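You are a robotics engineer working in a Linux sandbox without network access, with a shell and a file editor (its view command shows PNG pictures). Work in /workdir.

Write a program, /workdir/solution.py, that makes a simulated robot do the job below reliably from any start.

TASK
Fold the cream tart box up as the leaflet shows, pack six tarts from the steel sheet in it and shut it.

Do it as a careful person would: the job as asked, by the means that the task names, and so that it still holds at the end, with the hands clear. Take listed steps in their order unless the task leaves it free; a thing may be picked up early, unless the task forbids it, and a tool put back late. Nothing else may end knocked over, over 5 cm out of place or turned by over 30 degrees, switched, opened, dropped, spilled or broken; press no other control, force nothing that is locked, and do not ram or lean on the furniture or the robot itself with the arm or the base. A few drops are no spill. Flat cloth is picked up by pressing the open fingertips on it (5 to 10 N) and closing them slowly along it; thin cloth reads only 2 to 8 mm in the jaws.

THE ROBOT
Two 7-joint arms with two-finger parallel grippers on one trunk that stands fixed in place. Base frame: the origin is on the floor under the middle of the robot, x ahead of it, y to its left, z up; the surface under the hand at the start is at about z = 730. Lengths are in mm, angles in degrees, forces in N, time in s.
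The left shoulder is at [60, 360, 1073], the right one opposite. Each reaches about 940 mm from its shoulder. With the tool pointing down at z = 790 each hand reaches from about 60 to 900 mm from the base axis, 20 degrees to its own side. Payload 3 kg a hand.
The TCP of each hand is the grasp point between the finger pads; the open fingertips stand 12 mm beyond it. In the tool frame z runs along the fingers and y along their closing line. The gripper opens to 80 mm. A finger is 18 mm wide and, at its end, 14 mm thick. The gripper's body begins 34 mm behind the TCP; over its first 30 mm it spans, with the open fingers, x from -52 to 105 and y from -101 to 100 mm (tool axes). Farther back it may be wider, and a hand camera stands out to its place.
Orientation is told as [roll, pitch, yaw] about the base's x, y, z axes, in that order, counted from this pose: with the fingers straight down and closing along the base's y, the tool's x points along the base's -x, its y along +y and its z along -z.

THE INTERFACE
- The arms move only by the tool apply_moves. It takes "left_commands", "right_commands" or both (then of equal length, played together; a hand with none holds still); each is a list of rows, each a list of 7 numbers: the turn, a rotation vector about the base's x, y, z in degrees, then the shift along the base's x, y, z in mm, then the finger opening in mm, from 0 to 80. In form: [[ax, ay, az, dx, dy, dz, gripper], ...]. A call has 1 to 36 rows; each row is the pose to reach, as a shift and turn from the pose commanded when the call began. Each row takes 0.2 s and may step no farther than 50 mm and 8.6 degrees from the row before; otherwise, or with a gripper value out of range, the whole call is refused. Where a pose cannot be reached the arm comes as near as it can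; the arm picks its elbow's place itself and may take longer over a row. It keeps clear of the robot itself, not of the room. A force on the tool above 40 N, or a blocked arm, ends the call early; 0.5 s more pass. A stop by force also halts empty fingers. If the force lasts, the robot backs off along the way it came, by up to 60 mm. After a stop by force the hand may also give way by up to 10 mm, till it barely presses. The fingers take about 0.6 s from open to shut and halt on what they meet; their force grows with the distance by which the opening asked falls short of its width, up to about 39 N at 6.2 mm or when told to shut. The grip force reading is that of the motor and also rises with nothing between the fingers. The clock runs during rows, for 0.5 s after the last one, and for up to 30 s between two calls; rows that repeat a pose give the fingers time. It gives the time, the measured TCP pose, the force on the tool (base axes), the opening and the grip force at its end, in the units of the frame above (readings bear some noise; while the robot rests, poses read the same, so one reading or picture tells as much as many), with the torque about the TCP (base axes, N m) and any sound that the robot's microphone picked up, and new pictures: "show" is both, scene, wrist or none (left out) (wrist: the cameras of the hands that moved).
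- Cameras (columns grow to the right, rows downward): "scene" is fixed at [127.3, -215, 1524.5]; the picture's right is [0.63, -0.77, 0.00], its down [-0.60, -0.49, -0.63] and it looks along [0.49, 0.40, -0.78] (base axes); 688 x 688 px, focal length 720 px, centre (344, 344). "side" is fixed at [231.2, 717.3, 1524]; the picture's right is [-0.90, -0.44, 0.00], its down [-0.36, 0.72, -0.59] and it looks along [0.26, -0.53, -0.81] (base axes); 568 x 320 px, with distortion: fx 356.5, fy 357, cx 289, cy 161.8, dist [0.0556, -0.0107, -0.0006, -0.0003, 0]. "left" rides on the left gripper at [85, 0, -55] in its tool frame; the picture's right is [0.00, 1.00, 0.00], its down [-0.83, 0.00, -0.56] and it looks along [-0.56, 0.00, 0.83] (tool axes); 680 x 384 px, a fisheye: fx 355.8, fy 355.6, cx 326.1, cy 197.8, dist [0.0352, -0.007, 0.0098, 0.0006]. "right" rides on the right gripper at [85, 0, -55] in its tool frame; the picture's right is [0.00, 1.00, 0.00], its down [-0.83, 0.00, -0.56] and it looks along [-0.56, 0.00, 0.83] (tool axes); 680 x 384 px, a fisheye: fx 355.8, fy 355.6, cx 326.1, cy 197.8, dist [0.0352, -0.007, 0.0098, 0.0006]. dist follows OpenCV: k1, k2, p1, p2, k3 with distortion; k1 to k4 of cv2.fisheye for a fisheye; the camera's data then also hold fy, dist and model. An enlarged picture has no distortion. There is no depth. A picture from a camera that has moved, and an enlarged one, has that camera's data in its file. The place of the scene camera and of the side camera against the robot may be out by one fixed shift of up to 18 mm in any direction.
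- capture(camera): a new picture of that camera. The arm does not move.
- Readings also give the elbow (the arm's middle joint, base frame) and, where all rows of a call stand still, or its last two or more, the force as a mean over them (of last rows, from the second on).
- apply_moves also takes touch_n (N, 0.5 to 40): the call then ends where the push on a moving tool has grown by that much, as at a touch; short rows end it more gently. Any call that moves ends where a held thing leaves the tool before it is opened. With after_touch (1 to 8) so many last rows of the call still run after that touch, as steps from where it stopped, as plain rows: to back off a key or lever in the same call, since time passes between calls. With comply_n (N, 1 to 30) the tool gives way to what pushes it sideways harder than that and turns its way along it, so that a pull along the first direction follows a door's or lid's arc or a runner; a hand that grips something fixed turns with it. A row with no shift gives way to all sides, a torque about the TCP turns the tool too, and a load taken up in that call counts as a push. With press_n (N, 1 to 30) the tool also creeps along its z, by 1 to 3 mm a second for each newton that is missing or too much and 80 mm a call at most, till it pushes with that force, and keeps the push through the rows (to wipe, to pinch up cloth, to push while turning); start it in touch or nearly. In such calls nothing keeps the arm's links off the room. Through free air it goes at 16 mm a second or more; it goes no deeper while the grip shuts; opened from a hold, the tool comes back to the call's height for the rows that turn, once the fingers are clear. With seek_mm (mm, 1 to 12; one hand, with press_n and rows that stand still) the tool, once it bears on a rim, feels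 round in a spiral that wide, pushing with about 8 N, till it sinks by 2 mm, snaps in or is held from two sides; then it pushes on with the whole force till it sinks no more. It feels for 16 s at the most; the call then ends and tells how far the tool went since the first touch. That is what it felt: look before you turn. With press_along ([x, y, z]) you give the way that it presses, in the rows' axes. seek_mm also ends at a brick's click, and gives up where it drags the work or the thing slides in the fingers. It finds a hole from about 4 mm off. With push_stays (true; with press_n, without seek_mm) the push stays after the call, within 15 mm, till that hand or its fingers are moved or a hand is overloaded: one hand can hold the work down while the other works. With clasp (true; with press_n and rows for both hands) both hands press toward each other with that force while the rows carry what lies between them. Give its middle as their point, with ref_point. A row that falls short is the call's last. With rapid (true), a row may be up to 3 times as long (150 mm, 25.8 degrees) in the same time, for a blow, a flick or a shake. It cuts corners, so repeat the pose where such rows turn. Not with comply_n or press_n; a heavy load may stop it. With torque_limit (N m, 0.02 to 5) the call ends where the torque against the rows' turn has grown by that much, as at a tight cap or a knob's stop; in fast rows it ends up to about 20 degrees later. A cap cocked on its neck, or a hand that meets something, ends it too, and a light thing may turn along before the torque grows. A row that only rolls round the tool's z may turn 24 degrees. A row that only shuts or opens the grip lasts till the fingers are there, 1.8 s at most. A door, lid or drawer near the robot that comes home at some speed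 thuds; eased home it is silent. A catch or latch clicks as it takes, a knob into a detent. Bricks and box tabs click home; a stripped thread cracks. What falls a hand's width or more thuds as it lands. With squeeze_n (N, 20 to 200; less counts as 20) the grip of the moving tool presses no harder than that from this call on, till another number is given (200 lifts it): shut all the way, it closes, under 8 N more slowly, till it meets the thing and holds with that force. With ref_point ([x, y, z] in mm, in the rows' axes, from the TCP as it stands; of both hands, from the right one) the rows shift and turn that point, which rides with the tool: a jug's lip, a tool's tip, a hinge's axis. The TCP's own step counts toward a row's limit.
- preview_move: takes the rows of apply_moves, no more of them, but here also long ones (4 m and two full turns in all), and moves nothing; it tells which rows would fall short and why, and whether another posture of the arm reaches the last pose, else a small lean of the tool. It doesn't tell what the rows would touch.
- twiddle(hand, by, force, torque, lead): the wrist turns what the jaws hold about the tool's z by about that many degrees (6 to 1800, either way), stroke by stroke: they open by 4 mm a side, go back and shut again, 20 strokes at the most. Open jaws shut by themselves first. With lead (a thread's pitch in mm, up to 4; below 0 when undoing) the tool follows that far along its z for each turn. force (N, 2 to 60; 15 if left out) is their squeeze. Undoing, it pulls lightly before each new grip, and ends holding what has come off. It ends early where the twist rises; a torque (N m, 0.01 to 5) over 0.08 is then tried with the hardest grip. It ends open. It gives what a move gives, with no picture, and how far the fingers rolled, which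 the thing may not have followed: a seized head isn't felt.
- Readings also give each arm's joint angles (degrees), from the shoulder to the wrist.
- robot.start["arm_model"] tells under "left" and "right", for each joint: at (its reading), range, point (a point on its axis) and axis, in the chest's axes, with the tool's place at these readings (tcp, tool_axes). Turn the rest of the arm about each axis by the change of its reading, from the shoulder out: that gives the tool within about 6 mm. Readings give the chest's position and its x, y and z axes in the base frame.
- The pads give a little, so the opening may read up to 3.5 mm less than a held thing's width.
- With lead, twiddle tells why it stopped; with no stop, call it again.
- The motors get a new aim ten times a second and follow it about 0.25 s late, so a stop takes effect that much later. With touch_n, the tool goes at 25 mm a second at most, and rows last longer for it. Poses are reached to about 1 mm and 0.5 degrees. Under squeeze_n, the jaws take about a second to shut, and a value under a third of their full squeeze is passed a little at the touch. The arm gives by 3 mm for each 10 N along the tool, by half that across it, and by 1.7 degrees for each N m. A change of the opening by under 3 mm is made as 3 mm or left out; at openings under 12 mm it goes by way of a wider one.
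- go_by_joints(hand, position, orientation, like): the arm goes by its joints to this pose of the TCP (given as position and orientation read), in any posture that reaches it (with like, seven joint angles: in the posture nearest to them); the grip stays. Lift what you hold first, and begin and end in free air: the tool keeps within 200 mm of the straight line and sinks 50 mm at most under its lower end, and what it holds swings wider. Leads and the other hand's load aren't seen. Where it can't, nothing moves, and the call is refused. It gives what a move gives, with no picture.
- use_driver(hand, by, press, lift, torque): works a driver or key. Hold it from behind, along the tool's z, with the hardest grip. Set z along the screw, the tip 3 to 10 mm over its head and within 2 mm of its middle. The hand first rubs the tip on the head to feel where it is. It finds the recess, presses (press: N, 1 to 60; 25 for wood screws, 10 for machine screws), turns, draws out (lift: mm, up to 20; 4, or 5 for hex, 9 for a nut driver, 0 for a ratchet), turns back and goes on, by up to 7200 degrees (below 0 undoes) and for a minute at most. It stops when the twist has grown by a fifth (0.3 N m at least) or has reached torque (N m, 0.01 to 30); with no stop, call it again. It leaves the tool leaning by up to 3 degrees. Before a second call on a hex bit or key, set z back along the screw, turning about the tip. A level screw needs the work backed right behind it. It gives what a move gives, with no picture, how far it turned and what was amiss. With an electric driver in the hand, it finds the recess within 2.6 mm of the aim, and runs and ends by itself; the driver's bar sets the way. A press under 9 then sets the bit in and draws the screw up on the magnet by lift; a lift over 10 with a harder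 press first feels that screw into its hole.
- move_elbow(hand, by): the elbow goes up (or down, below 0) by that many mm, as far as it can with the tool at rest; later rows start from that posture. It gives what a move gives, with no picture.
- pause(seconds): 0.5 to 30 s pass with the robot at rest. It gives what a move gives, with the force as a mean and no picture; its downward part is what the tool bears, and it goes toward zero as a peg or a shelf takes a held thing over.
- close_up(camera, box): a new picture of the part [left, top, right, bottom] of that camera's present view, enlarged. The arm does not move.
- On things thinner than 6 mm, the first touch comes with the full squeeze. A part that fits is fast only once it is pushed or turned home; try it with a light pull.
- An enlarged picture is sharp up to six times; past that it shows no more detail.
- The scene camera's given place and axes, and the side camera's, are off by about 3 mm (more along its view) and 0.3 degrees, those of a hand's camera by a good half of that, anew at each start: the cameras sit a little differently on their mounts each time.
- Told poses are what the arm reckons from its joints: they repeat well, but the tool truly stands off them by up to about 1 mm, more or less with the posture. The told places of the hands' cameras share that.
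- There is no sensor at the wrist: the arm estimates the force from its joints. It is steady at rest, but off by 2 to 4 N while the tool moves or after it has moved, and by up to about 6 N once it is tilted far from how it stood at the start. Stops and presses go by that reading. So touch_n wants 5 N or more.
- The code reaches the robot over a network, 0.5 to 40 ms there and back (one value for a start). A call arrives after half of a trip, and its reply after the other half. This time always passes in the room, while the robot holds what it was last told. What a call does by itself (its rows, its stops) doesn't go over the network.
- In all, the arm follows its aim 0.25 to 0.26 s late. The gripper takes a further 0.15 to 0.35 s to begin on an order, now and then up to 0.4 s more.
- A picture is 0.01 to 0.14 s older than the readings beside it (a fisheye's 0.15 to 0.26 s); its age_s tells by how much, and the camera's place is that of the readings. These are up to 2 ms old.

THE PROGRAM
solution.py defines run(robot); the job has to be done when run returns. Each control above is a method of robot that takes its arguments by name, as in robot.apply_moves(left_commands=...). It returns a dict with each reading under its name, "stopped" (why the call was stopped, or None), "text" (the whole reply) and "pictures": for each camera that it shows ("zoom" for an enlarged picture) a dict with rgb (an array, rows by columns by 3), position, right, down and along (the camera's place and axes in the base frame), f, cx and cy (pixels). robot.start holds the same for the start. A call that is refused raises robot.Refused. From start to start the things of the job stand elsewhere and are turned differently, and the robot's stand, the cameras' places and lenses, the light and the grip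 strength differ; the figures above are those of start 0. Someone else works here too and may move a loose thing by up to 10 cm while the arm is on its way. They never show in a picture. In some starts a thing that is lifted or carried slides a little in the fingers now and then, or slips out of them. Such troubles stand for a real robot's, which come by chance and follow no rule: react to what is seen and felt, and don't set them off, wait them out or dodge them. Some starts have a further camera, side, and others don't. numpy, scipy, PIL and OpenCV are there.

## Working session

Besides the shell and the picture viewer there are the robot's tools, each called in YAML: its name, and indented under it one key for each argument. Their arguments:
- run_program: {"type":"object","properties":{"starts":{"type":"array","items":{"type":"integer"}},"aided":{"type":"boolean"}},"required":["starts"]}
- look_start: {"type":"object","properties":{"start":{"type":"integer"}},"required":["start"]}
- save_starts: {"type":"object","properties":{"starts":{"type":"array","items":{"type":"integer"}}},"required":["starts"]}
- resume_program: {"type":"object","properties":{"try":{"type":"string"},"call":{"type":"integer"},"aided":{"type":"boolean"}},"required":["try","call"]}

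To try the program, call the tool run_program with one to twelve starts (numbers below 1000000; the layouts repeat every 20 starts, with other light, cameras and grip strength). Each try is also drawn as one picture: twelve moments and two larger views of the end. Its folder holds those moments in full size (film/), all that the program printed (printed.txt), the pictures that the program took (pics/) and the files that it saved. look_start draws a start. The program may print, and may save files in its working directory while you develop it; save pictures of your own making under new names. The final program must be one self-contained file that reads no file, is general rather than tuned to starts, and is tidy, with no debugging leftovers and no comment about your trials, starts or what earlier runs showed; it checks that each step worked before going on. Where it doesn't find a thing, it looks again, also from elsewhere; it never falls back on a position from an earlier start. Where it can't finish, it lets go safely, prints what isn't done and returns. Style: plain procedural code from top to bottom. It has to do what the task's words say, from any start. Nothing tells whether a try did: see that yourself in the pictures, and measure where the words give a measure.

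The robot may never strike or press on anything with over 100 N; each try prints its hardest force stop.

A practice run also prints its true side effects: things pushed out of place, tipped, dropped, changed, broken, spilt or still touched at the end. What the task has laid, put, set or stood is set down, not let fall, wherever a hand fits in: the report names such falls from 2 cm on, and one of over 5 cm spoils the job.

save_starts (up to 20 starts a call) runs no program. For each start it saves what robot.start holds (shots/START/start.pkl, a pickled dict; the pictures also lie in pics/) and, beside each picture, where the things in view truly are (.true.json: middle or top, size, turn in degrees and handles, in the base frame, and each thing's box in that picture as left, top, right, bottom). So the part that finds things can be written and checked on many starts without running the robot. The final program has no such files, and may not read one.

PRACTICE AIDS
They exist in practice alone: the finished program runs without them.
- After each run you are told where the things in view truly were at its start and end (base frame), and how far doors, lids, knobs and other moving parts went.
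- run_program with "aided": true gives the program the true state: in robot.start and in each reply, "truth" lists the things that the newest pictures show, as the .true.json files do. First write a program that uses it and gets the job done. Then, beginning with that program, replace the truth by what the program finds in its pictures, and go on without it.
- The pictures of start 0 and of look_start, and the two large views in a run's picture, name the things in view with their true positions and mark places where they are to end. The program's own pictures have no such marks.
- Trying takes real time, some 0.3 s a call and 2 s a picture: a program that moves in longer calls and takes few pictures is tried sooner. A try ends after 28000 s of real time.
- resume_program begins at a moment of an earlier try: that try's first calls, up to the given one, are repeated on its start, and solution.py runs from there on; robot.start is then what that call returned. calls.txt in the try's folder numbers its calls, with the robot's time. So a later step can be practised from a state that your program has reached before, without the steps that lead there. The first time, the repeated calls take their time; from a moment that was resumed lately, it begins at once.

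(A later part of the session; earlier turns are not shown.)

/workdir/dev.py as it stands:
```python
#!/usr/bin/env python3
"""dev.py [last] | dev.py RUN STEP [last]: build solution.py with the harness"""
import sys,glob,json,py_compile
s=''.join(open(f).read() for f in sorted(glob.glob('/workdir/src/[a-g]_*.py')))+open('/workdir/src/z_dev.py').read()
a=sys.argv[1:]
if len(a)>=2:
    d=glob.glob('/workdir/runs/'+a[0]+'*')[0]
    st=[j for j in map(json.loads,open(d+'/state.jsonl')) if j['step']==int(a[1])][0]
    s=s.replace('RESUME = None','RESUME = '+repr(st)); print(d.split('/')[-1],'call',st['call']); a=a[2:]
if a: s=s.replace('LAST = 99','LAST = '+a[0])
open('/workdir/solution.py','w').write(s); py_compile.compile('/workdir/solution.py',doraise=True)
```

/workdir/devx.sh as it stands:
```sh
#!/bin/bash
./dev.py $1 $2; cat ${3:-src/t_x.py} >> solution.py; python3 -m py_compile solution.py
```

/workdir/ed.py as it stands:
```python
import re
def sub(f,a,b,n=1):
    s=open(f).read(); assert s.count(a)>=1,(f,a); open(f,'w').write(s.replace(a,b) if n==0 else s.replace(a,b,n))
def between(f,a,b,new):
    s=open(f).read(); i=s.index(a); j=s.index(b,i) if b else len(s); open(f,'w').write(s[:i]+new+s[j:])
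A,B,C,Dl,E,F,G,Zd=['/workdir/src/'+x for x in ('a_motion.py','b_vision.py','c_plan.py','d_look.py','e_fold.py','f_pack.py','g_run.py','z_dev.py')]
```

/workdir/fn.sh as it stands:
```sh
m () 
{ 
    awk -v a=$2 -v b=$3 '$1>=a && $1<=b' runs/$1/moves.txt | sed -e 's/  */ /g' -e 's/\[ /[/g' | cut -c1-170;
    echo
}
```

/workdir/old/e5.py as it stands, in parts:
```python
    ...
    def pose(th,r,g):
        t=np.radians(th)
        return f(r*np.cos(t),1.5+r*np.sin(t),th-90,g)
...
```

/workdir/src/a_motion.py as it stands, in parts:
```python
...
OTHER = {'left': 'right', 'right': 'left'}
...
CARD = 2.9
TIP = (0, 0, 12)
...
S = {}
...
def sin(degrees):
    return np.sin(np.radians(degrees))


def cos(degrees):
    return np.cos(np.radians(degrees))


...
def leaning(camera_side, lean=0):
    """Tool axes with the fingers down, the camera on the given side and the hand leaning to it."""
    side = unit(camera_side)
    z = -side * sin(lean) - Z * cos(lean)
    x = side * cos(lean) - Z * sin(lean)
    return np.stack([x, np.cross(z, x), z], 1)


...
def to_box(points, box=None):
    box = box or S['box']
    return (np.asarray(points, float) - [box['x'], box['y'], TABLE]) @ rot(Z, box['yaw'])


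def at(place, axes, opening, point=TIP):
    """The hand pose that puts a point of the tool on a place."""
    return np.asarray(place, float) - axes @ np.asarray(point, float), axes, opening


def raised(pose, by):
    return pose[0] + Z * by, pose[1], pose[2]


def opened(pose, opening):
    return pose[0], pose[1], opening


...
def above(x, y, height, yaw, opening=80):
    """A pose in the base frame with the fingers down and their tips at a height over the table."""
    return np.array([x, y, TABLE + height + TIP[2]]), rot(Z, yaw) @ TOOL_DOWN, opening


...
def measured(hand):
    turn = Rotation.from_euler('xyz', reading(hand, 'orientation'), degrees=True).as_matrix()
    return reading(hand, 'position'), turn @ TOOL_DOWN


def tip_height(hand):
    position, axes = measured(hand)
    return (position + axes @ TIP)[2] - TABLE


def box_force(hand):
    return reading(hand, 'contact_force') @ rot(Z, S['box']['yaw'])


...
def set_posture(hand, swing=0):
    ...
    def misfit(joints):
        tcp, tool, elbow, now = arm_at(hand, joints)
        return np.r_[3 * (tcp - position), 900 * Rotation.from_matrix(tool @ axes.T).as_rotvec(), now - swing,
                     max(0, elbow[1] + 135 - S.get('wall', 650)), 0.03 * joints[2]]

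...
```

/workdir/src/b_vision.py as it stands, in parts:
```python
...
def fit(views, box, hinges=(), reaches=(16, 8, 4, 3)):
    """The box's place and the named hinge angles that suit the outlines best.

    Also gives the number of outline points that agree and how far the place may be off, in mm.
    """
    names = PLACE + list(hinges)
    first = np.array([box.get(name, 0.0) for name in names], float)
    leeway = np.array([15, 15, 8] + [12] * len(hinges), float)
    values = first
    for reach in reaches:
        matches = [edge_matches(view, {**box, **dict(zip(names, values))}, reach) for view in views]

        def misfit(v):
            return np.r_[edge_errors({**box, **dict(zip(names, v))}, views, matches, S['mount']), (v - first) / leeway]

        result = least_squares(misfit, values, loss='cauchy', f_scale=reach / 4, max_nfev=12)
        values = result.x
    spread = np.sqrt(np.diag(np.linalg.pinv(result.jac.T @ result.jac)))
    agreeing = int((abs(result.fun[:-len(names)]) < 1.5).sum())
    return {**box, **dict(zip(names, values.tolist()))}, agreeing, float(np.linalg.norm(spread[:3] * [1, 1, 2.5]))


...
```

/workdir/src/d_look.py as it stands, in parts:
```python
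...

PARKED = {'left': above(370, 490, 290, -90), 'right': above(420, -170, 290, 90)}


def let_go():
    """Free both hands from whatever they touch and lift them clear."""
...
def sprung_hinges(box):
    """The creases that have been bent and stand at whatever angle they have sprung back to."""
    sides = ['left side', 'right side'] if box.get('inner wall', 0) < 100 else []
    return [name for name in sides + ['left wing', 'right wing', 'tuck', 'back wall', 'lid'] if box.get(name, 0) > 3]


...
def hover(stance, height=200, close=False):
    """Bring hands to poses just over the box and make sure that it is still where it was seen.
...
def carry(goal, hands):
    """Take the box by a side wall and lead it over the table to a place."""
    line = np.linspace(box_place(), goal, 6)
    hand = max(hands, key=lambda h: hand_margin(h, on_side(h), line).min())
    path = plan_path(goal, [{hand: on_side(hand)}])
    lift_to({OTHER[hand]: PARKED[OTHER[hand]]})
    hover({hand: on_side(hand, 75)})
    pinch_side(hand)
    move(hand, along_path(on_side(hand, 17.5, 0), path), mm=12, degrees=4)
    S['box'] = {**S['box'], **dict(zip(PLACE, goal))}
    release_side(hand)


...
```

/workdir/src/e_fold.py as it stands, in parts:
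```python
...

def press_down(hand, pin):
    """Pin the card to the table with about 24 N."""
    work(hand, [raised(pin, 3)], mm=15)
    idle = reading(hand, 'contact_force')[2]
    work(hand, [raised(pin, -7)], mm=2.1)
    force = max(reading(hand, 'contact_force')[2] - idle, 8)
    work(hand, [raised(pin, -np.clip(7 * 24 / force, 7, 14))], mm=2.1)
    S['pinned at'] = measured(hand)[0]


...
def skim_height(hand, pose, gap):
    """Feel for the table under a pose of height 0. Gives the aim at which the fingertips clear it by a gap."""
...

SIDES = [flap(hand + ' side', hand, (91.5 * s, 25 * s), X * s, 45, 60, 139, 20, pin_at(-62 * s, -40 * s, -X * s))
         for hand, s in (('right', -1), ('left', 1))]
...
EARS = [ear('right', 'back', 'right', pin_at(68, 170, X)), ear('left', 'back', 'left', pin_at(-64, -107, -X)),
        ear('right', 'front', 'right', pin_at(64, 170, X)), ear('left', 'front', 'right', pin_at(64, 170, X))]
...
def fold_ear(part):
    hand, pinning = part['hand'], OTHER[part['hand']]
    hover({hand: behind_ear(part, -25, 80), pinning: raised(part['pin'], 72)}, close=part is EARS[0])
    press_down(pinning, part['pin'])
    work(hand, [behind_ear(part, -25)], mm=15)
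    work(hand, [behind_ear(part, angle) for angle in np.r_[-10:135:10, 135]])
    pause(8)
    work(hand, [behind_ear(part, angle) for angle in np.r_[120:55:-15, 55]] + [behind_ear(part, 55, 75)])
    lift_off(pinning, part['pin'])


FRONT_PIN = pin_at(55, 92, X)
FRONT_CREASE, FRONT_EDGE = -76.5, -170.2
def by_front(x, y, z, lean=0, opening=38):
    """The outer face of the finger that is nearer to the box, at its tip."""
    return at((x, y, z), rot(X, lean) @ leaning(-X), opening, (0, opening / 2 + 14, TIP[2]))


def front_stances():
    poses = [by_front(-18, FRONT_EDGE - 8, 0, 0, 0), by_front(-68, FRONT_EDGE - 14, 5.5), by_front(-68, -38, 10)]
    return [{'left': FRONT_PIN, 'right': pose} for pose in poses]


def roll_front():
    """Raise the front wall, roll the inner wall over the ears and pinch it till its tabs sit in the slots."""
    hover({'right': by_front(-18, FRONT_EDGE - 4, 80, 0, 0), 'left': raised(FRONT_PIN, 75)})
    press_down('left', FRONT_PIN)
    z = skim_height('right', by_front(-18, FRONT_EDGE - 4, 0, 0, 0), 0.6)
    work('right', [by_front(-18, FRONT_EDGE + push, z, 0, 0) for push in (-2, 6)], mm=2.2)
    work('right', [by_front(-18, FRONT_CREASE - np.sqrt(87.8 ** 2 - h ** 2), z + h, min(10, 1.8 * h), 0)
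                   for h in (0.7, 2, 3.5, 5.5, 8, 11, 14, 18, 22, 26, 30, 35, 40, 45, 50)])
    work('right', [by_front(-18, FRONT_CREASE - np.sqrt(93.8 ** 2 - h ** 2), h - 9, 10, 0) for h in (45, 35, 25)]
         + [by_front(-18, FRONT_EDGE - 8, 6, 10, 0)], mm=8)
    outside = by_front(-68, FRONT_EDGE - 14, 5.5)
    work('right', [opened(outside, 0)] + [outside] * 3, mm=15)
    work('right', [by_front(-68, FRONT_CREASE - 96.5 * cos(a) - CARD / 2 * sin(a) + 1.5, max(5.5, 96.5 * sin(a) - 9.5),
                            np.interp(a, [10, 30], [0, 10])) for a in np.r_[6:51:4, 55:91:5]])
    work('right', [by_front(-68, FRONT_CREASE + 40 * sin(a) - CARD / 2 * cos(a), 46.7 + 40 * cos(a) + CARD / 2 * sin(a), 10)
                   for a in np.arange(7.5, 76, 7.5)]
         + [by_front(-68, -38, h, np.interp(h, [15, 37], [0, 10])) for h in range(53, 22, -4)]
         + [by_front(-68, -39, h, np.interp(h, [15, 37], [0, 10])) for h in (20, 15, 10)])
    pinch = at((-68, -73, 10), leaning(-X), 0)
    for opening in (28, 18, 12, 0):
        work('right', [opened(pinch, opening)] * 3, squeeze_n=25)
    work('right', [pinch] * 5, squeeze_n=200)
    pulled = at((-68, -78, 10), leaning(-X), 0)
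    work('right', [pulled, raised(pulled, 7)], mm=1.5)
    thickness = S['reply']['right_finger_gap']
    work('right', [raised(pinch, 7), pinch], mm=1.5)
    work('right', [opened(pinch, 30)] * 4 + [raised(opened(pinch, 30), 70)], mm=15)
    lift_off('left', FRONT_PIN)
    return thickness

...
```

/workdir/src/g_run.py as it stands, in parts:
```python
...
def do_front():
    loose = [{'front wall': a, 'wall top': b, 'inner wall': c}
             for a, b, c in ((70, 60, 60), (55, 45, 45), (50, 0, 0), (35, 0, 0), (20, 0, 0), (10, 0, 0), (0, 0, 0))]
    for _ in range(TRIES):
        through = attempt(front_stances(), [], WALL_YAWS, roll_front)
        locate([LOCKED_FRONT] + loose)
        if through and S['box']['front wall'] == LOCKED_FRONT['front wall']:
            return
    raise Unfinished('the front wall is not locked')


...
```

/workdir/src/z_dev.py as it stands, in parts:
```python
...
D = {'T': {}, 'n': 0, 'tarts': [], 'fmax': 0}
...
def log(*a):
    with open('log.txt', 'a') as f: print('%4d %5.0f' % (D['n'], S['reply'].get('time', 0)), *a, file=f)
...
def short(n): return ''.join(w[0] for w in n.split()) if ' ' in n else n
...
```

```bash
cd /workdir; cat > lg.sh <<'EOF'
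#!/bin/bash
# lg.sh RUN [width] [fromstep]
for d in runs/$1*; do echo "== $d"; grep -v -e '     fit' -e '  room ' -e '!! stopped' $d/log.txt | awk -v s=${3:-0} '$3=="STEP"{on=($4>=s)} on||s==0' | sed -e "s/{'left': array.*//" -e 's/out of reach, approached as far as the arm can//' -e 's/ (the readings are from.*//' -e 's/; the commanded pose.*//' -e 's/ [a-z]*=-[01]\b//g' -e 's/  */ /g' | cut -c1-${2:-190}; done
EOF
./lg.sh 078 200 5
```

```text
== runs/078_start20
 125 298 STEP 5 do_ear right front ear
 141 329 located moved 1.3 (520.0 280.5 33.8) rs=75 ls=77 rbe=82 lbe=82 rfe=82 | TRUE (519 282 34 t0) rbe=84 lbe=83 rs=76 rfe=84 ls=77
 141 329 STEP 6 do_ear left front ear
 141 329 carry to [436. 260. 12.]
 152 348 located moved 1.7 (435.6 258.8 11.6) rs=75 ls=78 rbe=82 lbe=82 rfe=82 | TRUE (435 260 12 t0) rbe=84 lbe=83 rs=81 rfe=84 ls=77
 159 358 !! ['right hand : row 5 (row 5: the arm is stretched; short by 14.0 mm and 0.0 degrees)']
 167 381 located moved 0.6 (435.7 259.3 11.6) rs=75 ls=81 rbe=82 lbe=82 rfe=82 lfe=82 | TRUE (435 260 12 t0) rbe=84 lbe=83 rs=81 rfe=84 lfe=79 ls=87
 167 381 STEP 7 do_front 
 167 381 carry to [484. 341. 28.]
 179 404 located moved 0.9 (484.6 340.4 28.0) rs=441 ls=81 rbe=82 lbe=82 rfe=82 lfe=82 | TRUE (484 342 28 t0) rbe=84 lbe=83 rs=81 rfe=84 lfe=79 ls=81
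 194 431 !! ['right hand : row 3 (row 3: the arm would meet the other arm; short by 4.0 mm and 0.0 degrees)']
 194 432 PRINT Trouble: a hand fell short of its aim
 201 441 located moved 57.2 (467.7 388.0 21.4) rs=102 ls=78 rbe=82 lbe=82 rfe=82 lfe=82 fw=50 | TRUE (464 396 22 t0) rbe=84 lbe=83 rs=80 rfe=84 fw=45 lfe=79 wt=1 ls=78 iw=1
 204 445 PRINT Trouble: the box has moved
 208 451 located moved 0.1 (467.7 388.0 21.4) rs=100 ls=77 rbe=82 lbe=82 rfe=82 lfe=82 fw=50 | TRUE (464 396 22 t0) rbe=84 lbe=83 rs=80 rfe=84 fw=45 lfe=79 wt=1 ls=78 iw=1
 222 474 !! ['right hand : row 19 (row 19: the arm would meet the other arm; short by 3.0 mm and 0.0 degrees)']
 223 479 !! ['right hand : row 1 (row 1: the arm would meet the other arm; short by 3.0 mm and 0.0 degrees)']
 223 480 PRINT Trouble: a hand fell short of its aim
 230 489 located moved 34.9 (460.6 418.9 18.1) rs=100 ls=79 rbe=82 lbe=82 rfe=82 lfe=82 fw=50 | TRUE (457 427 18 t0) rbe=84 lbe=83 rs=80 rfe=84 fw=45 lfe=79 wt=1 ls=79 iw=1
 244 514 !! ['right hand : row 19 (row 19: the arm would meet the other arm; short by 3.0 mm and 0.0 degrees)']
 245 518 !! ['right hand : row 1 (row 1: the arm would meet the other arm; short by 4.0 mm and 0.0 degrees)']
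 245 519 PRINT Trouble: a hand fell short of its aim
 259 536 PRINT Not done: the box cannot be made out
== runs/078_start25
== runs/078_start26
 102 252 STEP 5 do_ear right front ear
 110 265 PRINT Trouble: stopped in row 14 (left hand): the force on the tool passed its limit at 40 N
 114 272 located moved 12.0 (503.9 267.1 26.1) rs=79 ls=78 rbe=82 lbe=82 rfe=82 | TRUE (504 267 26 t0) ls=77 lbe=82 rbe=83 rfe=65 rs=79
 130 304 located moved 0.9 (503.4 266.9 25.9) rs=75 ls=78 rbe=82 lbe=82 rfe=82 | TRUE (504 267 26 t0) ls=77 lbe=82 rbe=83 rfe=84 rs=76
 130 304 STEP 6 do_ear left front ear
 130 304 carry to [405. 233. 20.]
 141 322 located moved 0.6 (405.0 232.7 20.1) rs=84 ls=78 rbe=82 lbe=82 rfe=82 | TRUE (405 232 20 t0) ls=77 lbe=82 rbe=83 rfe=84 rs=81
 156 353 located moved 0.1 (405.0 232.7 20.1) rs=84 ls=79 rbe=82 lbe=82 rfe=82 lfe=82 | TRUE (405 232 20 t0) ls=79 lfe=87 lbe=82 rbe=83 rfe=84 rs=81
 156 353 STEP 7 do_front 
 171 380 !! ['right hand : row 3 (row 3: the arm would meet the other arm; short by 3.0 mm and 0.0 degrees)']
 171 381 PRINT Trouble: a hand fell short of its aim
 178 390 located moved 66.7 (390.7 289.9 11.7) rs=88 ls=77 rbe=82 lbe=82 rfe=82 lfe=82 fw=50 | TRUE (390 295 12 t0) ls=77 fw=45 lfe=87 wt=1 lbe=83 iw=1 rbe=83 rfe=84 rs=81
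 178 390 carry to [432. 305. 28.]
 190 411 located moved 2.9 (434.4 305.1 28.3) rs=80 ls=80 rbe=82 lbe=82 rfe=82 lfe=82 fw=50 | TRUE (432 309 28 t0) ls=81 fw=45 lfe=87 wt=1 lbe=82 iw=1 rbe=83 rfe=84 rs=80
 193 415 PRINT Trouble: the box has moved
 197 421 located moved 0.4 (434.2 304.8 28.2) rs=80 ls=80 rbe=82 lbe=82 rfe=82 lfe=82 fw=50 | TRUE (432 309 28 t0) ls=81 fw=45 lfe=87 wt=1 lbe=82 iw=1 rbe=83 rfe=84 rs=80
 212 448 !! ['right hand : row 3 (row 3: the arm would meet the other arm; short by 3.0 mm and 0.0 degrees)']
 212 449 PRINT Trouble: a hand fell short of its aim
 219 458 located moved 63.2 (413.4 358.8 22.0) rs=80 ls=79 rbe=82 lbe=82 rfe=82 lfe=82 fw=50 | TRUE (413 359 22 t0) ls=80 fw=48 lfe=87 wt=1 lbe=83 iw=1 rbe=83 rfe=84 rs=80
 233 481 !! ['right hand : row 20 (row 20: the arm would meet the other arm; short by 11.0 mm and 0.0 degrees)']
 234 485 !! ['right hand : row 1 (row 1: the arm would meet the other arm; short by 4.0 mm and 0.0 degrees)']
 234 486 PRINT Trouble: a hand fell short of its aim
 241 495 located moved 41.5 (403.1 394.6 17.4) rs=86 ls=79 rbe=82 lbe=82 rfe=82 lfe=82 fw=50 | TRUE (403 395 17 t0) ls=80 fw=48 lfe=87 wt=1 lbe=82 iw=1 rbe=83 rfe=84 rs=79
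 255 518 !! ['right hand : row 20 (row 20: the arm would meet the other arm; short by 10.0 mm and 0.0 degrees)']
 256 523 !! ['right hand : row 1 (row 1: the arm would meet the other arm; short by 3.0 mm and 0.0 degrees)']
 256 523 PRINT Trouble: a hand fell short of its aim
 263 533 located moved 41.1 (396.2 431.9 13.6) rs=89 ls=79 rbe=82 lbe=82 rfe=82 lfe=82 fw=50 | TRUE (397 432 13 t0) ls=80 fw=48 lfe=87 wt=1 lbe=82 iw=1 rbe=83 rfe=84 rs=79
 264 535 PRINT Not done: the front wall is not locked
== runs/078_start33
 125 313 STEP 5 do_ear right front ear
 125 313 carry to [410. 188. 28.]
 138 333 located moved 1.7 (408.5 187.2 28.0) rs=80 ls=78 rbe=82 lbe=82 | TRUE (409 188 28 t0) ls=79 lbe=82 rs=81 rbe=84
 154 366 located moved 1.0 (409.3 187.3 28.1) rs=75 ls=78 rbe=82 lbe=82 rfe=82 | TRUE (410 189 28 t0) ls=79 lbe=82 rfe=85 rs=75 rbe=84
 154 366 STEP 6 do_ear left front ear
 170 397 located moved 0.2 (409.2 187.4 28.1) rs=75 ls=78 rbe=82 lbe=82 rfe=82 lfe=82 | TRUE (410 189 28 t0) ls=87 lbe=82 lfe=85 rfe=85 rs=75 rbe=84
 170 397 STEP 7 do_front 
 185 428 PRINT Trouble: stopped in row 20 (right hand): the force on the tool passed its limit at 41 N
 199 445 PRINT Not done: the box cannot be made out
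```

```bash
cd /workdir; . fn.sh; grep -m2 '!!' runs/078_start25/log.txt | cut -c1-200; tail -9 runs/078_start25/log.txt | head -3 | cut -c1-150;  m 078_start26 103 111; m 078_start26 157 172; m 078_start33 179 186
```

```text
  49   116    !!  ['right hand out of reach, approached as far as the arm can: row 5 (row 5: the arm would meet the other arm; short by 9.0 mm and 1.0 degrees)']
  55   123    !!  ['right hand out of reach, approached as far as the arm can: row 5 (row 5: the arm would meet the other arm; short by 9.0 mm and 1.0 degrees)']
  67   140 PRINT Trouble: a hand fell short of its aim
  71   143      fit (432.2 393.2 28.4)  n 316 spread 0.27 contra 0.00
  71   143   located moved 0.2 (432.2 393.2 28.4) rs=79 | TRUE (433 394 28 t0) rfe=-1 rs=80 rbe=-1
103 256.2 go L* [64. 170.3 75. ] F [1.2 -0.9 -1. ] g79.8/0.1 sw -3 ey 376 | R* [-116.6 -116.1 76.7] F [0.4 -0.2 1.1] g0.0/16.7 sw 13 ey -164 | 
106 257.9 press_down L* [63.8 169.4 5.4] F [-0.2 0.4 0.7] g79.8/0.0 sw -5 ey 387 | R [-116.7 -116.1 77. ] F [0.8 0. 1.4] g0.0/16.7 sw 13 ey -164 | 
107 259.4 press_down L* [64.3 169.4 3.1] F [-6.4 0.3 18.4] g79.5/0.1 sw -5 ey 389 | R [-116.9 -116.1 77.1] F [0.9 0.1 1.4] g0.0/16.8 sw 13 ey -164 | 
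108 260.3 press_down L* [64.3 169.4 3. ] F [-8.8 1.2 26.1] g79.5/0.1 sw -5 ey 389 | R [-117.1 -116.1 77.2] F [0.9 0.1 1.5] g0.0/16.7 sw 13 ey -164 | 
109 261.9 fold_ear L [64.3 169.4 3. ] F [-8.9 0.9 26.4] g79.6/0.0 sw -5 ey 389 | R* [-117. -116.7 11.3] F [2.1 0.2 1.8] g0.0/17.1 sw 15 ey -130 | 
110 265.1 fold_ear L [69.7 174.1 3.1] F [-2.9 -0.6 9.4] g79.8/0.0 sw -5 ey 391 | R* [-55.6 -87.6 15. ] F [1.3 -0.3 1.8] g0.0/17.1 sw 3 ey -146 | 
111 268.1 let_go L* [69.6 174.2 99.3] F [-1. -1.2 -0.3] g79.8/0.1 sw -1 ey 380 | R* [-55.4 -90. 98.9] F [0.8 -0.9 0.2] g0.0/16.7 sw 2 ey -169 | 

157 356.9 go L* [55.1 92.4 77.7] F [0.1 -2. 0.9] g79.8/0.1 sw -2 ey 347 | R* [-17.6 -188. 80.1] F [0.8 -0.6 0.5] g0.0/24.3 sw -4 ey -192 | 
160 358.6 press_down L* [54.7 91.7 6.3] F [-0.1 -1.9 -0.9] g79.8/0.2 sw -9 ey 338 | R [-17.7 -188. 80.2] F [0.5 -0.7 0.6] g0.0/24.0 sw -4 ey -192 | 
161 360.1 press_down L* [54.7 91.9 2.9] F [-5.5 0.9 20.1] g79.8/0.2 sw -9 ey 338 | R [-18. -188. 80.4] F [0.5 -0.4 0.6] g0.0/23.9 sw -4 ey -192 | 
162 360.8 press_down L* [54.7 91.9 2.9] F [-5.8 1.1 22.7] g79.8/0.3 sw -9 ey 338 | R [-18. -188. 80.4] F [0.5 -0.5 0.6] g0.0/24.4 sw -4 ey -192 | 
163 362.6 skim_height L [54.8 91.8 2.9] F [-6.2 1. 23. ] g79.8/0.0 sw -9 ey 338 | R* [-18.7 -189. 3. ] F [0.4 0.9 1.5] g0.0/24.4 sw -5 ey -162 | 
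164 364.5 skim_height L [54.8 91.8 2.9] F [-5.4 1.1 22.6] g79.8/0.0 sw -9 ey 338 | R* [-18.4 -188.8 0.5] F [-1.5 -0.1 7.7] g0.0/24.4 sw -5 ey -161 | 
165 365.6 skim_height L [54.7 91.7 2.9] F [-5.8 1.1 22.9] g79.8/0.1 sw -9 ey 338 | R* [-18.8 -188.7 0.6] F [0.1 0.7 1.1] g0.0/24.7 sw -5 ey -161 | 
166 367.1 roll_front L [55.3 92.2 3.1] F [-4.9 3.2 22.8] g79.8/0.3 sw -9 ey 339 | R* [-18.6 -184. 1.6] F [-1.4 -11.5 2.2] g0.0/24.4 sw -5 ey -159 | 
167 370.7 roll_front L [56. 92.6 3. ] F [-3.8 4.1 22.4] g79.9/0.9 sw -9 ey 339 | R* [-17.8 -165.5 50. ] F [1.3 -6.3 2.2] g0.0/23.8 sw -12 ey -199 | 
168 373.0 roll_front L [56.1 92.6 3. ] F [-4.1 3.6 22.6] g79.9/0.4 sw -9 ey 339 | R* [-18.4 -191.6 3.9] F [2.4 1.3 0. ] g0.0/24.3 sw -15 ey -193 | 
169 375.3 roll_front L [56.2 92.5 3. ] F [-3.7 3.2 22.2] g79.9/0.1 sw -9 ey 339 | R* [-68.4 -217.9 5.5] F [0.1 0.1 1.2] g38.0/0.0 sw -7 ey -179 | 
170 379.9 roll_front L [56.3 92.4 3. ] F [-3.7 2.8 22.3] g79.9/0.5 sw -9 ey 339 | R* [-68.6 -110.1 81.5] F [2.1 -1.4 0.5] g37.8/0.0 sw -12 ey -197 | 
171 381.0 roll_front L [56.3 92.4 3. ] F [-3.5 2.9 22.3] g79.9/0.7 sw -9 ey 339 | R* [-68.1 -99. 80.3] F [-0.3 -1.9 3.3] g37.8/0.0 sw -12 ey -192 | 
172 383.9 let_go L* [55.3 92.2 92. ] F [-1.5 -0.4 -0.7] g79.8/0.0 sw -1 ey 353 | R* [-68. -98.5 98.7] F [0.9 -0.1 0.3] g38.0/0.2 sw -11 ey -200 | 

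179 409.7 skim_height L [55.6 91.5 3.1] F [-1. 4.6 23.3] g80.0/0.0 sw -6 ey 319 | R* [-17.5 -188.2 1.5] F [0.1 1.7 -0.3] g0.0/18.7 sw -4 ey -182 | 
180 411.2 roll_front L [55.8 91.6 3.1] F [-0.3 5.4 23.3] g80.0/0.0 sw -6 ey 319 | R* [-18.1 -183.3 1.1] F [-0.7 -8.7 0.9] g0.0/18.8 sw -3 ey -179 | 
181 414.7 roll_front L [56.1 91.9 3.1] F [0.4 6. 23.3] g80.0/0.1 sw -6 ey 319 | R* [-18.2 -165.4 49.2] F [1.2 -5.2 1.9] g0.0/19.2 sw -11 ey -221 | 
182 417.1 roll_front L [56. 91.8 3.1] F [0.2 6.3 23.3] g80.0/0.0 sw -6 ey 319 | R* [-17.7 -191.7 4.6] F [1. 2.4 1.7] g0.0/19.0 sw -12 ey -219 | 
183 419.4 roll_front L [56.1 91.8 3.1] F [0.6 5.6 23. ] g80.0/0.0 sw -6 ey 319 | R* [-68.1 -216.8 6.2] F [1.7 1.1 1.3] g38.0/0.0 sw -4 ey -204 | 
184 423.9 roll_front L [56.1 91.8 3.1] F [0.5 5.2 23.1] g80.0/0.2 sw -6 ey 319 | R* [-67.6 -109.6 82.2] F [2.7 0.4 0.5] g37.8/0.0 sw -12 ey -223 | 
185 428.3 roll_front L [56.9 92.3 3.3] F [1.9 2.6 3.9] g80.0/0.1 sw -6 ey 319 | R* [-66.4 -66.8 39.7] F [2.2 2.4 2.4] g38.0/0.3 sw -7 ey -178 | 
186 431.2 let_go L* [56.6 91.9 98.9] F [0.3 -0.4 -0.6] g80.0/0.1 sw 0 ey 346 | R* [-66.3 -69.2 98.3] F [0.5 1.6 2.1] g38.0/0.0 sw -6 ey -205 | 
```

```bash
cd /workdir; . fn.sh; m 078_start25 47 50;  m 076_start25 73 79; m 078_start25 22 29
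```

```text
48 115.5 go L* [-7.7 114. 290.2] F [2.5 -0.4 -1.6] g79.7/0.1 sw 2 ey 323 | R [-112.1 -153.1 280. ] F [-0.5 0.3 -0.1] g79.7/0.0 sw 2 ey -198 | 
49 117.0 go L [-7.7 114.2 290.2] F [2.1 -0.2 -1.1] g79.7/0.1 sw 2 ey 324 | R* [-99.9 -45.7 230. ] F [-1.9 0.1 -2.7] g36.0/0.1 sw 3 ey -129 | 
50 118.7 let_go L* [-7.5 114.3 290. ] F [2.1 -0.2 -1. ] g79.7/0.0 sw 2 ey 324 | R* [-99.9 -45.7 230.2] F [-2.1 0.7 -1.5] g36.0/0.0 sw 3 ey -129 | 

73 145.3 go L* [150.7 25.1 139.5] F [1.1 1.6 -0.9] g59.8/0.0 sw 27 ey 518 | R* [-61.9 -40. 139.7] F [-1.9 1.4 -1.6] g80.0/0.0 sw 2 ey -95 | 
75 153.6 go L* [150.1 24.8 74.7] F [-0.2 2.3 -0.7] g59.8/0.0 sw 43 ey 604 | R* [-62.3 -39.7 75. ] F [-1.7 2. 0.2] g80.0/0.1 sw 2 ey -85 | 
78 155.3 press_down L [149.9 24.8 74.6] F [-0.2 2.1 -0.7] g59.8/0.1 sw 43 ey 604 | R* [-62.5 -39.7 6.1] F [-2.2 -0. 0.5] g80.0/0.1 sw 3 ey -74 | 
79 156.8 press_down L [149.7 24.7 74.9] F [-0.3 2.4 -1. ] g59.8/0.0 sw 43 ey 607 | R* [-61.2 -39.5 3.5] F [-5.2 -0.4 11.7] g80.0/0.0 sw 2 ey -74 | 

24 47.5 go L* [61.4 39.7 139.1] F [0.4 2. -0.5] g79.7/0.2 sw 1 ey 379 | R* [-218.2 -84.4 139.3] F [-0.6 0.9 -0.1] g59.8/0.2 sw -0 ey -162 | 
26 53.7 go L* [61.8 40.2 75.1] F [-0.4 0.9 -0.5] g79.7/0.0 sw 48 ey 606 | R* [-150. -24.9 75.5] F [-1.4 3.1 -0.9] g59.8/0.1 sw -1 ey -93 | 
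29 55.4 press_down L* [62.1 39.9 5.9] F [0.3 1.8 -0.2] g79.7/0.2 sw 55 ey 629 | R [-150.1 -24.8 75.7] F [-1.2 1.6 -0.9] g59.8/0.0 sw -1 ey -93 | 
```

```bash
cd /workdir; cat > e1.py <<'EOF'
from ed import *
sub(Dl,'''PARKED = {'left': above(370, 490, 290, -90), 'right': above(420, -170, 290, 90)}


''','''def parked(hand):
    return above(370, min(S.get('wall', 650) - 155, 600), 340, -90) if hand == 'left' else above(420, -170, 290, 90)


''')
import re
for f in (Dl,F):
    s=open(f).read(); s=s.replace("PARKED[OTHER[hand]]","parked(OTHER[hand])"); s=re.sub(r"PARKED\[([^\]]*)\]",r"parked(\1)",s); open(f,'w').write(s)
sub(A,"elbow[1] + 135","elbow[1] + 150")
sub(B,"        result = least_squares(misfit, values, loss='cauchy', f_scale=reach / 4, max_nfev=12)","        result = least_squares(misfit, values, bounds=(first - bound, first + bound), loss='cauchy', f_scale=reach / 4, max_nfev=12)")
sub(B,"    values = first\n","    bound = np.array([200, 200, 60] + [14] * len(hinges), float)\n    values = first\n")
sub(E,'''def press_down(hand, pin):
    """Pin the card to the table with about 24 N."""''','''def press_down(hand, pin, newtons=24):
    """Pin the card to the table."""''')
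sub(E,"    work(hand, [raised(pin, -7)], mm=2.1)\n","    depth = 0.29 * newtons\n    work(hand, [raised(pin, -depth)], mm=2.1)\n")
sub(E,"idle, 8)\n    work(hand, [raised(pin, -np.clip(7 * 24 / force, 7, 14))], mm=2.1)","idle, 1)\n    work(hand, [raised(pin, -depth * np.clip(newtons / force, 1, 2))], mm=2.1)")
sub(E,"close=part is EARS[0])\n    press_down(pinning, part['pin'])","close=part is EARS[0])\n    press_down(pinning, part['pin'], 16)")
sub(E,"'left': raised(FRONT_PIN, 75)})","'left': raised(FRONT_PIN, 75)}, close=True)")
s=open(Zd).read()
s+='''_work = work
def tracing(names, least=6, cam='right', every=1, when=lambda: True):
    global work
    def work(hand, poses, **k):
        if len(poses) < least or not when(): return _work(hand, poses, **k)
        for i in range(0, len(poses), every):
            _work(hand, poses[i:i + every], **k)
            S['robot'].capture(camera=cam)
            p, A = measured(hand)
            log(' tr', hand[0], to_box(p + A @ TIP), 'F', box_force(hand).round(), ' '.join('%s=%.0f' % (short(n), D['T'][n]['now']) for n in names if n in D['T']))
'''
open(Zd,'w').write(s)
EOF
python3 e1.py; grep -n "parked" src/*.py | cut -c1-120; cat > src/t_x.py <<'EOF'
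LAST = 7
tracing(['front wall','wall top','inner wall','right side','left side','right front ear','left front ear'], least=18, when=lambda: tip_height('right')>60)
TRIES=1
EOF
./devx.sh 078_start33 7
```

```text
src/d_look.py:5:def parked(hand):
src/d_look.py:33:    go({hand: parked(hand)}, 280)
src/d_look.py:146:        lift_to({'left': parked('left'), 'right': above(x, y, 280, 90)})
src/d_look.py:208:    lift_to({OTHER[hand]: parked(OTHER[hand])})
src/f_pack.py:79:            lift_to({'left': parked('left')})
078_start33 call 170
```

resume_program:
  try: "078_start33"
  call: 170
  aided: true

```text
start 33: the program ran to its end; ended at 472 s after 72 calls; force stops 0; side effects: none; picture: runs/079_start33/film.png
truly, at the start (base frame, mm): cream tart box middle [538.0, 154.0, 731.0], turned 34.0 degrees; tart middle [364.0, -165.0, 744.0], turned 94.0 degrees; cream tart box inside top [537.0, 155.0, 733.0], turned 34.0 degrees; tart middle [432.0, -192.0, 744.0], turned 144.0 degrees; tart middle [391.0, -96.0, 744.0], turned 69.0 degrees; tart middle [500.0, -218.0, 744.0], turned -166.0 degrees; tart middle [527.0, -149.0, 744.0], turned 169.0 degrees; tart middle [459.0, -123.0, 744.0], turned 119.0 degrees; cream tart box right side middle [632.0, 218.0, 731.0], turned to 0.0 degrees (shut 90.0, open 0.0); basket middle [455.0, -425.0, 748.0], turned -90.0 degrees; cream tart box right back ear middle [576.0, 299.0, 731.0], turned to 0.0 degrees (shut 90.0, open 0.0); cream tart box right front ear middle [690.0, 134.0, 731.0], turned to -0.0 degrees (shut 90.0, open 0.0); steel sheet middle [446.0, -157.0, 734.0], turned -111.0 degrees; cream tart box back wall middle [482.0, 236.0, 731.0], turned to -0.0 degrees (shut 90.0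, open 0.0); cream tart box front wall middle [594.0, 72.0, 731.0], turned to -0.0 degrees (shut 90.0, open 0.0); cream tart box wall top middle [609.0, 50.0, 731.0], turned to -0.0 degrees (shut 90.0, open 0.0)
truly, at the end (base frame, mm): cream tart box middle [411.0, 187.0, 731.0], turned 29.0 degrees; tart middle [364.0, -165.0, 744.0], turned 94.0 degrees; cream tart box inside top [410.0, 189.0, 733.0], turned 29.0 degrees; tart middle [432.0, -192.0, 744.0], turned 144.0 degrees; tart middle [391.0, -96.0, 744.0], turned 69.0 degrees; tart middle [500.0, -218.0, 744.0], turned -166.0 degrees; tart middle [527.0, -149.0, 744.0], turned 169.0 degrees; tart middle [459.0, -123.0, 744.0], turned 119.0 degrees; cream tart box wall top middle [446.0, 123.0, 777.0], turned to 76.0 degrees (shut 90.0, open 0.0); cream tart box left front ear middle [390.0, 93.0, 755.0], turned to 89.6 degrees (shut 90.0, open 0.0); cream tart box inner wall middle [444.0, 126.0, 756.0], turned to 102.8 degrees (shut 90.0, open 0.0); cream tart box left side middle [330.0, 143.0, 754.0], turned to 88.5 degrees (shut 90.0, open 0.0); cream tart box front wall middle [447.0, 120.0, 754.0], turned to 89.5 degrees (shut 90.0, open 0.0); cream tart box right back ear middle [433.0, 287.0, 755.0], turned to 82.1 degrees (shut 90.0, open 0.0); cream tart box right lid wing middle [408.0, 409.0, 732.0], turned to 0.4 degrees (shut 90.0, open 0.0); cream tart box right front ear middle [502.0, 153.0, 755.0], turned to 89.6 degrees (shut 90.0, open 0.0)
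truly, parts that move: cream tart box right side turns from 90 (shut) to 0 (open) degrees: 0 at the start, 0 to 137.8 on the way, 88.5 at the end; cream tart box right back ear turns from 90 (shut) to 0 (open) degrees: 0 at the start, -7 to 141 on the way, 82.1 at the end; cream tart box right front ear turns from 90 (shut) to 0 (open) degrees: -0 at the start, -7 to 144.5 on the way, 89.6 at the end; cream tart box back wall turns from 90 (shut) to 0 (open) degrees: -0 at the start, -0.1 to 0.6 on the way, 0 at the end; cream tart box front wall turns from 90 (shut) to 0 (open) degrees: -0 at the start, -0 to 93.8 on the way, 89.5 at the end; cream tart box wall top turns from 90 (shut) to 0 (open) degrees: -0 at the start, -0 to 98.1 on the way, 76 at the end; cream tart box right lid wing turns from 90 (shut) to 0 (open) degrees: 0 at the start, 0 to 0.4 on the way, 0.4 at the end; cream tart box lid flap turns from 90 (shut) to 0 (open) degrees: 0 at the start, 0 to 0.1 on the way, 0.1 at the end
The box is folded, packed and shut.
```

```bash
cd /workdir; ./lg.sh 079 200
```

```text
== runs/079_start33
 170 397 STEP 7 do_front 
 188 431 tr r [ -68.4 -106.5 81.2] F [0. 1. 2.] fw=86 wt=7 iw=6 rs=75 ls=80 rfe=88 lfe=85
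 190 431 tr r [ -68.2 -101. 80.5] F [-2. -1. 4.] fw=90 wt=7 iw=6 rs=75 ls=80 rfe=90 lfe=85
 192 432 tr r [-68.1 -95.8 79.6] F [ 0. -1. 3.] fw=92 wt=10 iw=8 rs=75 ls=80 rfe=94 lfe=85
 194 433 tr r [-68. -91. 77.8] F [-1. -1. 4.] fw=93 wt=12 iw=10 rs=75 ls=80 rfe=101 lfe=85
 196 434 tr r [-68.1 -86.2 75.8] F [-2. 1. 5.] fw=94 wt=15 iw=13 rs=75 ls=80 rfe=104 lfe=85
 198 434 tr r [-67.9 -82.5 73.3] F [-0. 1. 7.] fw=94 wt=22 iw=13 rs=75 ls=80 rfe=104 lfe=85
 200 435 tr r [-67.9 -78.1 69.6] F [-1. 2. 6.] fw=94 wt=30 iw=13 rs=75 ls=80 rfe=104 lfe=85
 202 436 tr r [-68. -74.5 65. ] F [-1. 2. 7.] fw=93 wt=39 iw=13 rs=76 ls=80 rfe=104 lfe=85
 204 436 tr r [-68. -71.6 60.7] F [-1. 2. 7.] fw=93 wt=47 iw=13 rs=77 ls=80 rfe=106 lfe=85
 206 437 tr r [-67.8 -69.8 55.4] F [-0. 4. 7.] fw=92 wt=56 iw=14 rs=80 ls=81 rfe=108 lfe=85
 208 438 tr r [-68. -68.8 51. ] F [ 0. 4. 10.] fw=92 wt=64 iw=14 rs=82 ls=83 rfe=108 lfe=85
 210 439 tr r [-67.9 -69.2 48. ] F [-0. 4. 11.] fw=90 wt=72 iw=13 rs=85 ls=85 rfe=106 lfe=85
 212 439 tr r [-68. -69.7 43. ] F [ 0. 3. 10.] fw=89 wt=86 iw=12 rs=90 ls=89 rfe=103 lfe=85
 214 440 tr r [-67.8 -69.4 38.9] F [-2. 2. 11.] fw=90 wt=95 iw=11 rs=92 ls=91 rfe=99 lfe=85
 216 441 tr r [-67.8 -69.6 37.9] F [-5. -0. 17.] fw=90 wt=95 iw=14 rs=92 ls=91 rfe=98 lfe=85
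 218 442 tr r [-67.7 -69.6 37.3] F [-5. -3. 22.] fw=90 wt=94 iw=19 rs=92 ls=91 rfe=98 lfe=85
 220 442 tr r [-66.8 -69.5 29.2] F [1. 5. 6.] fw=90 wt=98 iw=33 rs=90 ls=90 rfe=92 lfe=85
 222 443 tr r [-68. -69.1 25.2] F [-0. 3. 7.] fw=90 wt=98 iw=40 rs=90 ls=90 rfe=91 lfe=85
 224 444 tr r [-67.8 -70.3 21.7] F [-1. 4. 4.] fw=90 wt=98 iw=47 rs=90 ls=90 rfe=90 lfe=85
 226 444 tr r [-67.9 -71.1 17.4] F [1. 4. 2.] fw=90 wt=98 iw=54 rs=90 ls=90 rfe=90 lfe=85
 228 445 tr r [-67.9 -70.6 12.2] F [2. 4. 2.] fw=90 wt=98 iw=57 rs=90 ls=90 rfe=90 lfe=85
 238 463 thickness 9.2
 242 472 located moved 1.3 (409.6 187.1 28.5) rs=88 ls=88 rbe=82 lbe=82 rfe=82 lfe=82 fw=89 wt=78 iw=101 | TRUE (411 187 29 t0) rfe=90 rs=88 lbe=82 rbe=84 lfe=90 fw=90 ls=88 iw=103 wt=76
 242 472 PRINT The box is folded, packed and shut.
```

```bash
cd /workdir; cat > e1.py <<'EOF'
from ed import *
between(E,"    work('right', [by_front(-68, FRONT_CREASE + 40 * sin(a)","    work('right', [pinch] * 5",'''    work('right', [by_front(-68, FRONT_CREASE - CARD / 2, 86.7, 10, 50)] * 3
         + [by_front(-68, FRONT_CREASE + 40 * sin(a) - CARD / 2 * cos(a), 46.7 + 40 * cos(a) + CARD / 2 * sin(a), 10, 50)
            for a in np.arange(7.5, 61, 7.5)]
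         + [by_front(-68, np.interp(h, [19, 26, 36, 55, 65], [-38, -31, -25, -24, -38]), h, np.interp(h, [15, 37], [0, 10]), 50)
            for h in np.r_[64:55:-2, 54:9:-4]])
    work('right', [at((-68, -78, 10), leaning(-X), 40)] * 3, squeeze_n=25)
    pinch = at((-68, -73, 10), leaning(-X), 0)
    for opening in (28, 18, 12, 0):
        work('right', [opened(pinch, opening)] * 3, squeeze_n=25)
''')
sub(E,"by_front(-68, -38, 10)]","by_front(-68, -24, 10)]")
EOF
python3 e1.py; ./devx.sh 078_start33 7
```

```text
078_start33 call 170
```

resume_program:
  try: "078_start33"
  call: 170
  aided: true

```text
start 33: the program ran to its end; ended at 467 s after 70 calls; force stops 1, the hardest at 42 N; side effects: none; picture: runs/080_start33/film.png
truly, at the start (base frame, mm): cream tart box middle [538.0, 154.0, 731.0], turned 34.0 degrees; tart middle [364.0, -165.0, 744.0], turned 94.0 degrees; cream tart box inside top [537.0, 155.0, 733.0], turned 34.0 degrees; tart middle [432.0, -192.0, 744.0], turned 144.0 degrees; tart middle [391.0, -96.0, 744.0], turned 69.0 degrees; tart middle [500.0, -218.0, 744.0], turned -166.0 degrees; tart middle [527.0, -149.0, 744.0], turned 169.0 degrees; tart middle [459.0, -123.0, 744.0], turned 119.0 degrees; cream tart box right side middle [632.0, 218.0, 731.0], turned to 0.0 degrees (shut 90.0, open 0.0); basket middle [455.0, -425.0, 748.0], turned -90.0 degrees; cream tart box right back ear middle [576.0, 299.0, 731.0], turned to 0.0 degrees (shut 90.0, open 0.0); cream tart box right front ear middle [690.0, 134.0, 731.0], turned to -0.0 degrees (shut 90.0, open 0.0); steel sheet middle [446.0, -157.0, 734.0], turned -111.0 degrees; cream tart box back wall middle [482.0, 236.0, 731.0], turned to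 -0.0 degrees (shut 90.0, open 0.0); cream tart box front wall middle [594.0, 72.0, 731.0], turned to -0.0 degrees (shut 90.0, open 0.0); cream tart box wall top middle [609.0, 50.0, 731.0], turned to -0.0 degrees (shut 90.0, open 0.0)
truly, at the end (base frame, mm): cream tart box middle [388.0, 244.0, 732.0], turned 22.0 degrees; tart middle [364.0, -165.0, 744.0], turned 94.0 degrees; cream tart box inside top [387.0, 246.0, 733.0], turned 22.0 degrees; tart middle [432.0, -192.0, 744.0], turned 144.0 degrees; tart middle [391.0, -96.0, 744.0], turned 69.0 degrees; tart middle [500.0, -218.0, 744.0], turned -166.0 degrees; tart middle [527.0, -149.0, 744.0], turned 169.0 degrees; tart middle [459.0, -123.0, 744.0], turned 119.0 degrees; cream tart box inner wall middle [427.0, 149.0, 797.0], turned to 2.3 degrees (shut 90.0, open 0.0); cream tart box wall top middle [427.0, 149.0, 772.0], turned to 31.5 degrees (shut 90.0, open 0.0); cream tart box left front ear middle [355.0, 148.0, 759.0], turned to 84.8 degrees (shut 90.0, open 0.0); cream tart box front wall middle [422.0, 161.0, 750.0], turned to 54.8 degrees (shut 90.0, open 0.0); cream tart box left side middle [300.0, 208.0, 754.0], turned to 80.0 degrees (shut 90.0, open 0.0); cream tart box right front ear middle [479.0, 200.0, 759.0], turned to 85.1 degrees (shut 90.0, open 0.0); cream tart box right lid wing middle [409.0, 465.0, 732.0], turned to 0.4 degrees (shut 90.0, open 0.0); cream tart box right back ear middle [424.0, 342.0, 758.0], turned to 82.1 degrees (shut 90.0, open 0.0)
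truly, parts that move: cream tart box right side turns from 90 (shut) to 0 (open) degrees: 0 at the start, 0 to 80.2 on the way, 80.2 at the end; cream tart box right back ear turns from 90 (shut) to 0 (open) degrees: 0 at the start, 0 to 82.4 on the way, 82.1 at the end; cream tart box right front ear turns from 90 (shut) to 0 (open) degrees: -0 at the start, -0 to 85.1 on the way, 85.1 at the end; cream tart box back wall turns from 90 (shut) to 0 (open) degrees: -0 at the start, -0.1 to 0.1 on the way, -0 at the end; cream tart box front wall turns from 90 (shut) to 0 (open) degrees: -0 at the start, -0 to 96 on the way, 54.8 at the end; cream tart box wall top turns from 90 (shut) to 0 (open) degrees: -0 at the start, -0 to 59.6 on the way, 31.5 at the end; cream tart box left front ear turns from 90 (shut) to 0 (open) degrees: 84.7 at the start, 84.7 to 121.8 on the way, 84.8 at the end; cream tart box left side turns from 90 (shut) to 0 (open) degrees: 75.2 at the start, 75.1 to 80 on the way, 80 at the end
Trouble: stopped in row 1 (right hand): the force on the tool passed its limit at 42 N (the readings are from after the stop); the commanded pose is now the measured one
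Not done: the box cannot be made out
```

```bash
cd /workdir; ./lg.sh 080 200 | tail -n +8
```

```text
 198 435 tr r [ -67.9 -101.9 78.5] F [ 1. -0. 2.] fw=92 wt=9 iw=7 rs=75 ls=80 rfe=96 lfe=85
 200 435 tr r [-68. -95.9 76.9] F [ 0. -1. 3.] fw=93 wt=12 iw=10 rs=75 ls=80 rfe=102 lfe=85
 202 436 tr r [-67.9 -91.8 74.9] F [ 1. -1. 6.] fw=94 wt=15 iw=13 rs=75 ls=80 rfe=105 lfe=85
 204 437 tr r [-68. -87.2 71.8] F [1. 1. 6.] fw=94 wt=22 iw=13 rs=75 ls=80 rfe=106 lfe=85
 206 438 tr r [-68. -83.3 68.3] F [-1. 2. 7.] fw=94 wt=30 iw=13 rs=75 ls=80 rfe=106 lfe=85
 208 438 tr r [-67.7 -80.2 64.4] F [0. 3. 8.] fw=94 wt=38 iw=13 rs=75 ls=80 rfe=105 lfe=85
 210 439 tr r [-67.7 -75.4 58.9] F [ 0. -2. 5.] fw=94 wt=47 iw=13 rs=77 ls=80 rfe=109 lfe=85
 212 440 tr r [-67.8 -73.2 55.7] F [ 0. -3. 4.] fw=95 wt=52 iw=13 rs=76 ls=80 rfe=116 lfe=85
 214 440 tr r [-67.7 -71.6 54.8] F [-1. -6. 6.] fw=96 wt=53 iw=12 rs=76 ls=80 rfe=117 lfe=85
 216 441 tr r [-68.1 -69.8 53.3] F [ -4. -10. 8.] fw=96 wt=53 iw=14 rs=77 ls=80 rfe=118 lfe=85
 218 442 tr r [-68.1 -68.6 52.3] F [ -4. -13. 10.] fw=96 wt=54 iw=14 rs=77 ls=80 rfe=119 lfe=85
 220 443 tr r [-67.9 -67.7 51.7] F [ -5. -14. 13.] fw=96 wt=55 iw=15 rs=78 ls=80 rfe=120 lfe=85
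 222 443 tr r [-68. -67.3 50.7] F [ -6. -14. 19.] fw=96 wt=57 iw=15 rs=78 ls=80 rfe=121 lfe=85
 224 444 tr r [-67.9 -67. 50. ] F [-10. -15. 26.] fw=96 wt=58 iw=15 rs=79 ls=80 rfe=122 lfe=85
 225 445 PRINT Trouble: stopped in row 1 (right hand): the force on the tool passed its limit at 42 N
 240 467 PRINT Not done: the box cannot be made out
```

```bash
cd /workdir; cat > e1.py <<'EOF'
from ed import *
between(E,"def roll_front():","    work('right', [pinch] * 5",'''def rolling(wall, curl):
    """The fingertip near the inner wall's end, with the front wall at an angle and the rest curled in by another."""
    return by_front(-68, FRONT_CREASE - 45.2 * cos(wall) - 40 * cos(wall + curl) - CARD / 2 * sin(wall + curl),
                    1.5 + 45.2 * sin(wall) + 40 * sin(wall + curl) - CARD / 2 * cos(wall + curl), 10)


def lift_front_edge():
    z = skim_height('right', by_front(-18, FRONT_EDGE - 4, 0, 0, 0), 0.6)
    work('right', [by_front(-18, FRONT_EDGE + push, z, 0, 0) for push in (-2, 7)], mm=2.2)
    work('right', [by_front(-18, FRONT_CREASE - np.sqrt(87 ** 2 - h ** 2), z + h, min(10, 1.8 * h), 0)
                   for h in (0.7, 2, 3.5, 5.5, 8, 11, 14, 18, 22, 26, 30, 35, 40, 45, 50)])
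    work('right', [by_front(-18, FRONT_CREASE - np.sqrt(93.8 ** 2 - h ** 2), h - 9, 10, 0) for h in (45, 35, 25)]
         + [by_front(-18, FRONT_EDGE - 8, 6, 10, 0)], mm=8)


def roll_front():
    """Raise the front wall, roll the inner wall over the ears and pinch it till its tabs sit in the slots."""
    wall = S['box'].get('front wall', 0)
    curl = min(S['box'].get('wall top', 0) + S['box'].get('inner wall', 0), 70)
    hover({'right': by_front(-18, FRONT_EDGE - 14, 80, 0, 0), 'left': raised(FRONT_PIN, 75)}, close=True)
    press_down('left', FRONT_PIN)
    if wall < 20:
        lift_front_edge()
    outside = by_front(-68, FRONT_EDGE - 14, 5.5)
    work('right', [opened(outside, 0)] + [outside] * 3, mm=15)
    if curl < 15:
        work('right', [by_front(-68, FRONT_CREASE - 96.5 * cos(a) - CARD / 2 * sin(a) + 1.5, max(5.5, 96.5 * sin(a) - 9.5),
                                np.interp(a, [10, 30], [0, 10])) for a in np.r_[6:51:4, 55:91:5]])
    else:
        work('right', [rolling(a, curl) for a in np.linspace(10, 90, 17)])
    work('right', [rolling(90, a) for a in np.arange(7.5, 76, 7.5) if a > curl]
         + [by_front(-68, -38, h, np.interp(h, [15, 37], [0, 10])) for h in range(53, 22, -4)]
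         + [by_front(-68, -39, h, np.interp(h, [15, 37], [0, 10])) for h in (20, 15, 10)])
    pinch = at((-68, -73, 10), leaning(-X), 0)
    for opening in (28, 18, 12, 0):
        work('right', [opened(pinch, opening)] * 3, squeeze_n=25)
''')
sub(E,"by_front(-68, -24, 10)]","by_front(-68, -38, 10)]")
sub(E,"45, 60, 139, 20,","45, 60, 147, 20,")
sub(Dl,'''    sides = ['left side', 'right side'] if box.get('inner wall', 0) < 100 else []
    return [name for name in sides + [''','''    walls = ['left side', 'right side', 'front wall', 'wall top', 'inner wall'] if box.get('inner wall', 0) < 100 else []
    return [name for name in walls + [''')
sub(G,"((70, 60, 60), (55, 45, 45), (50, 0, 0),","((70, 60, 60), (55, 55, 45), (50, 45, 15), (52, 30, 4), (50, 10, 4), (48, 0, 0),")
EOF
python3 e1.py; ./dev.py
```

```text
(no output)
```

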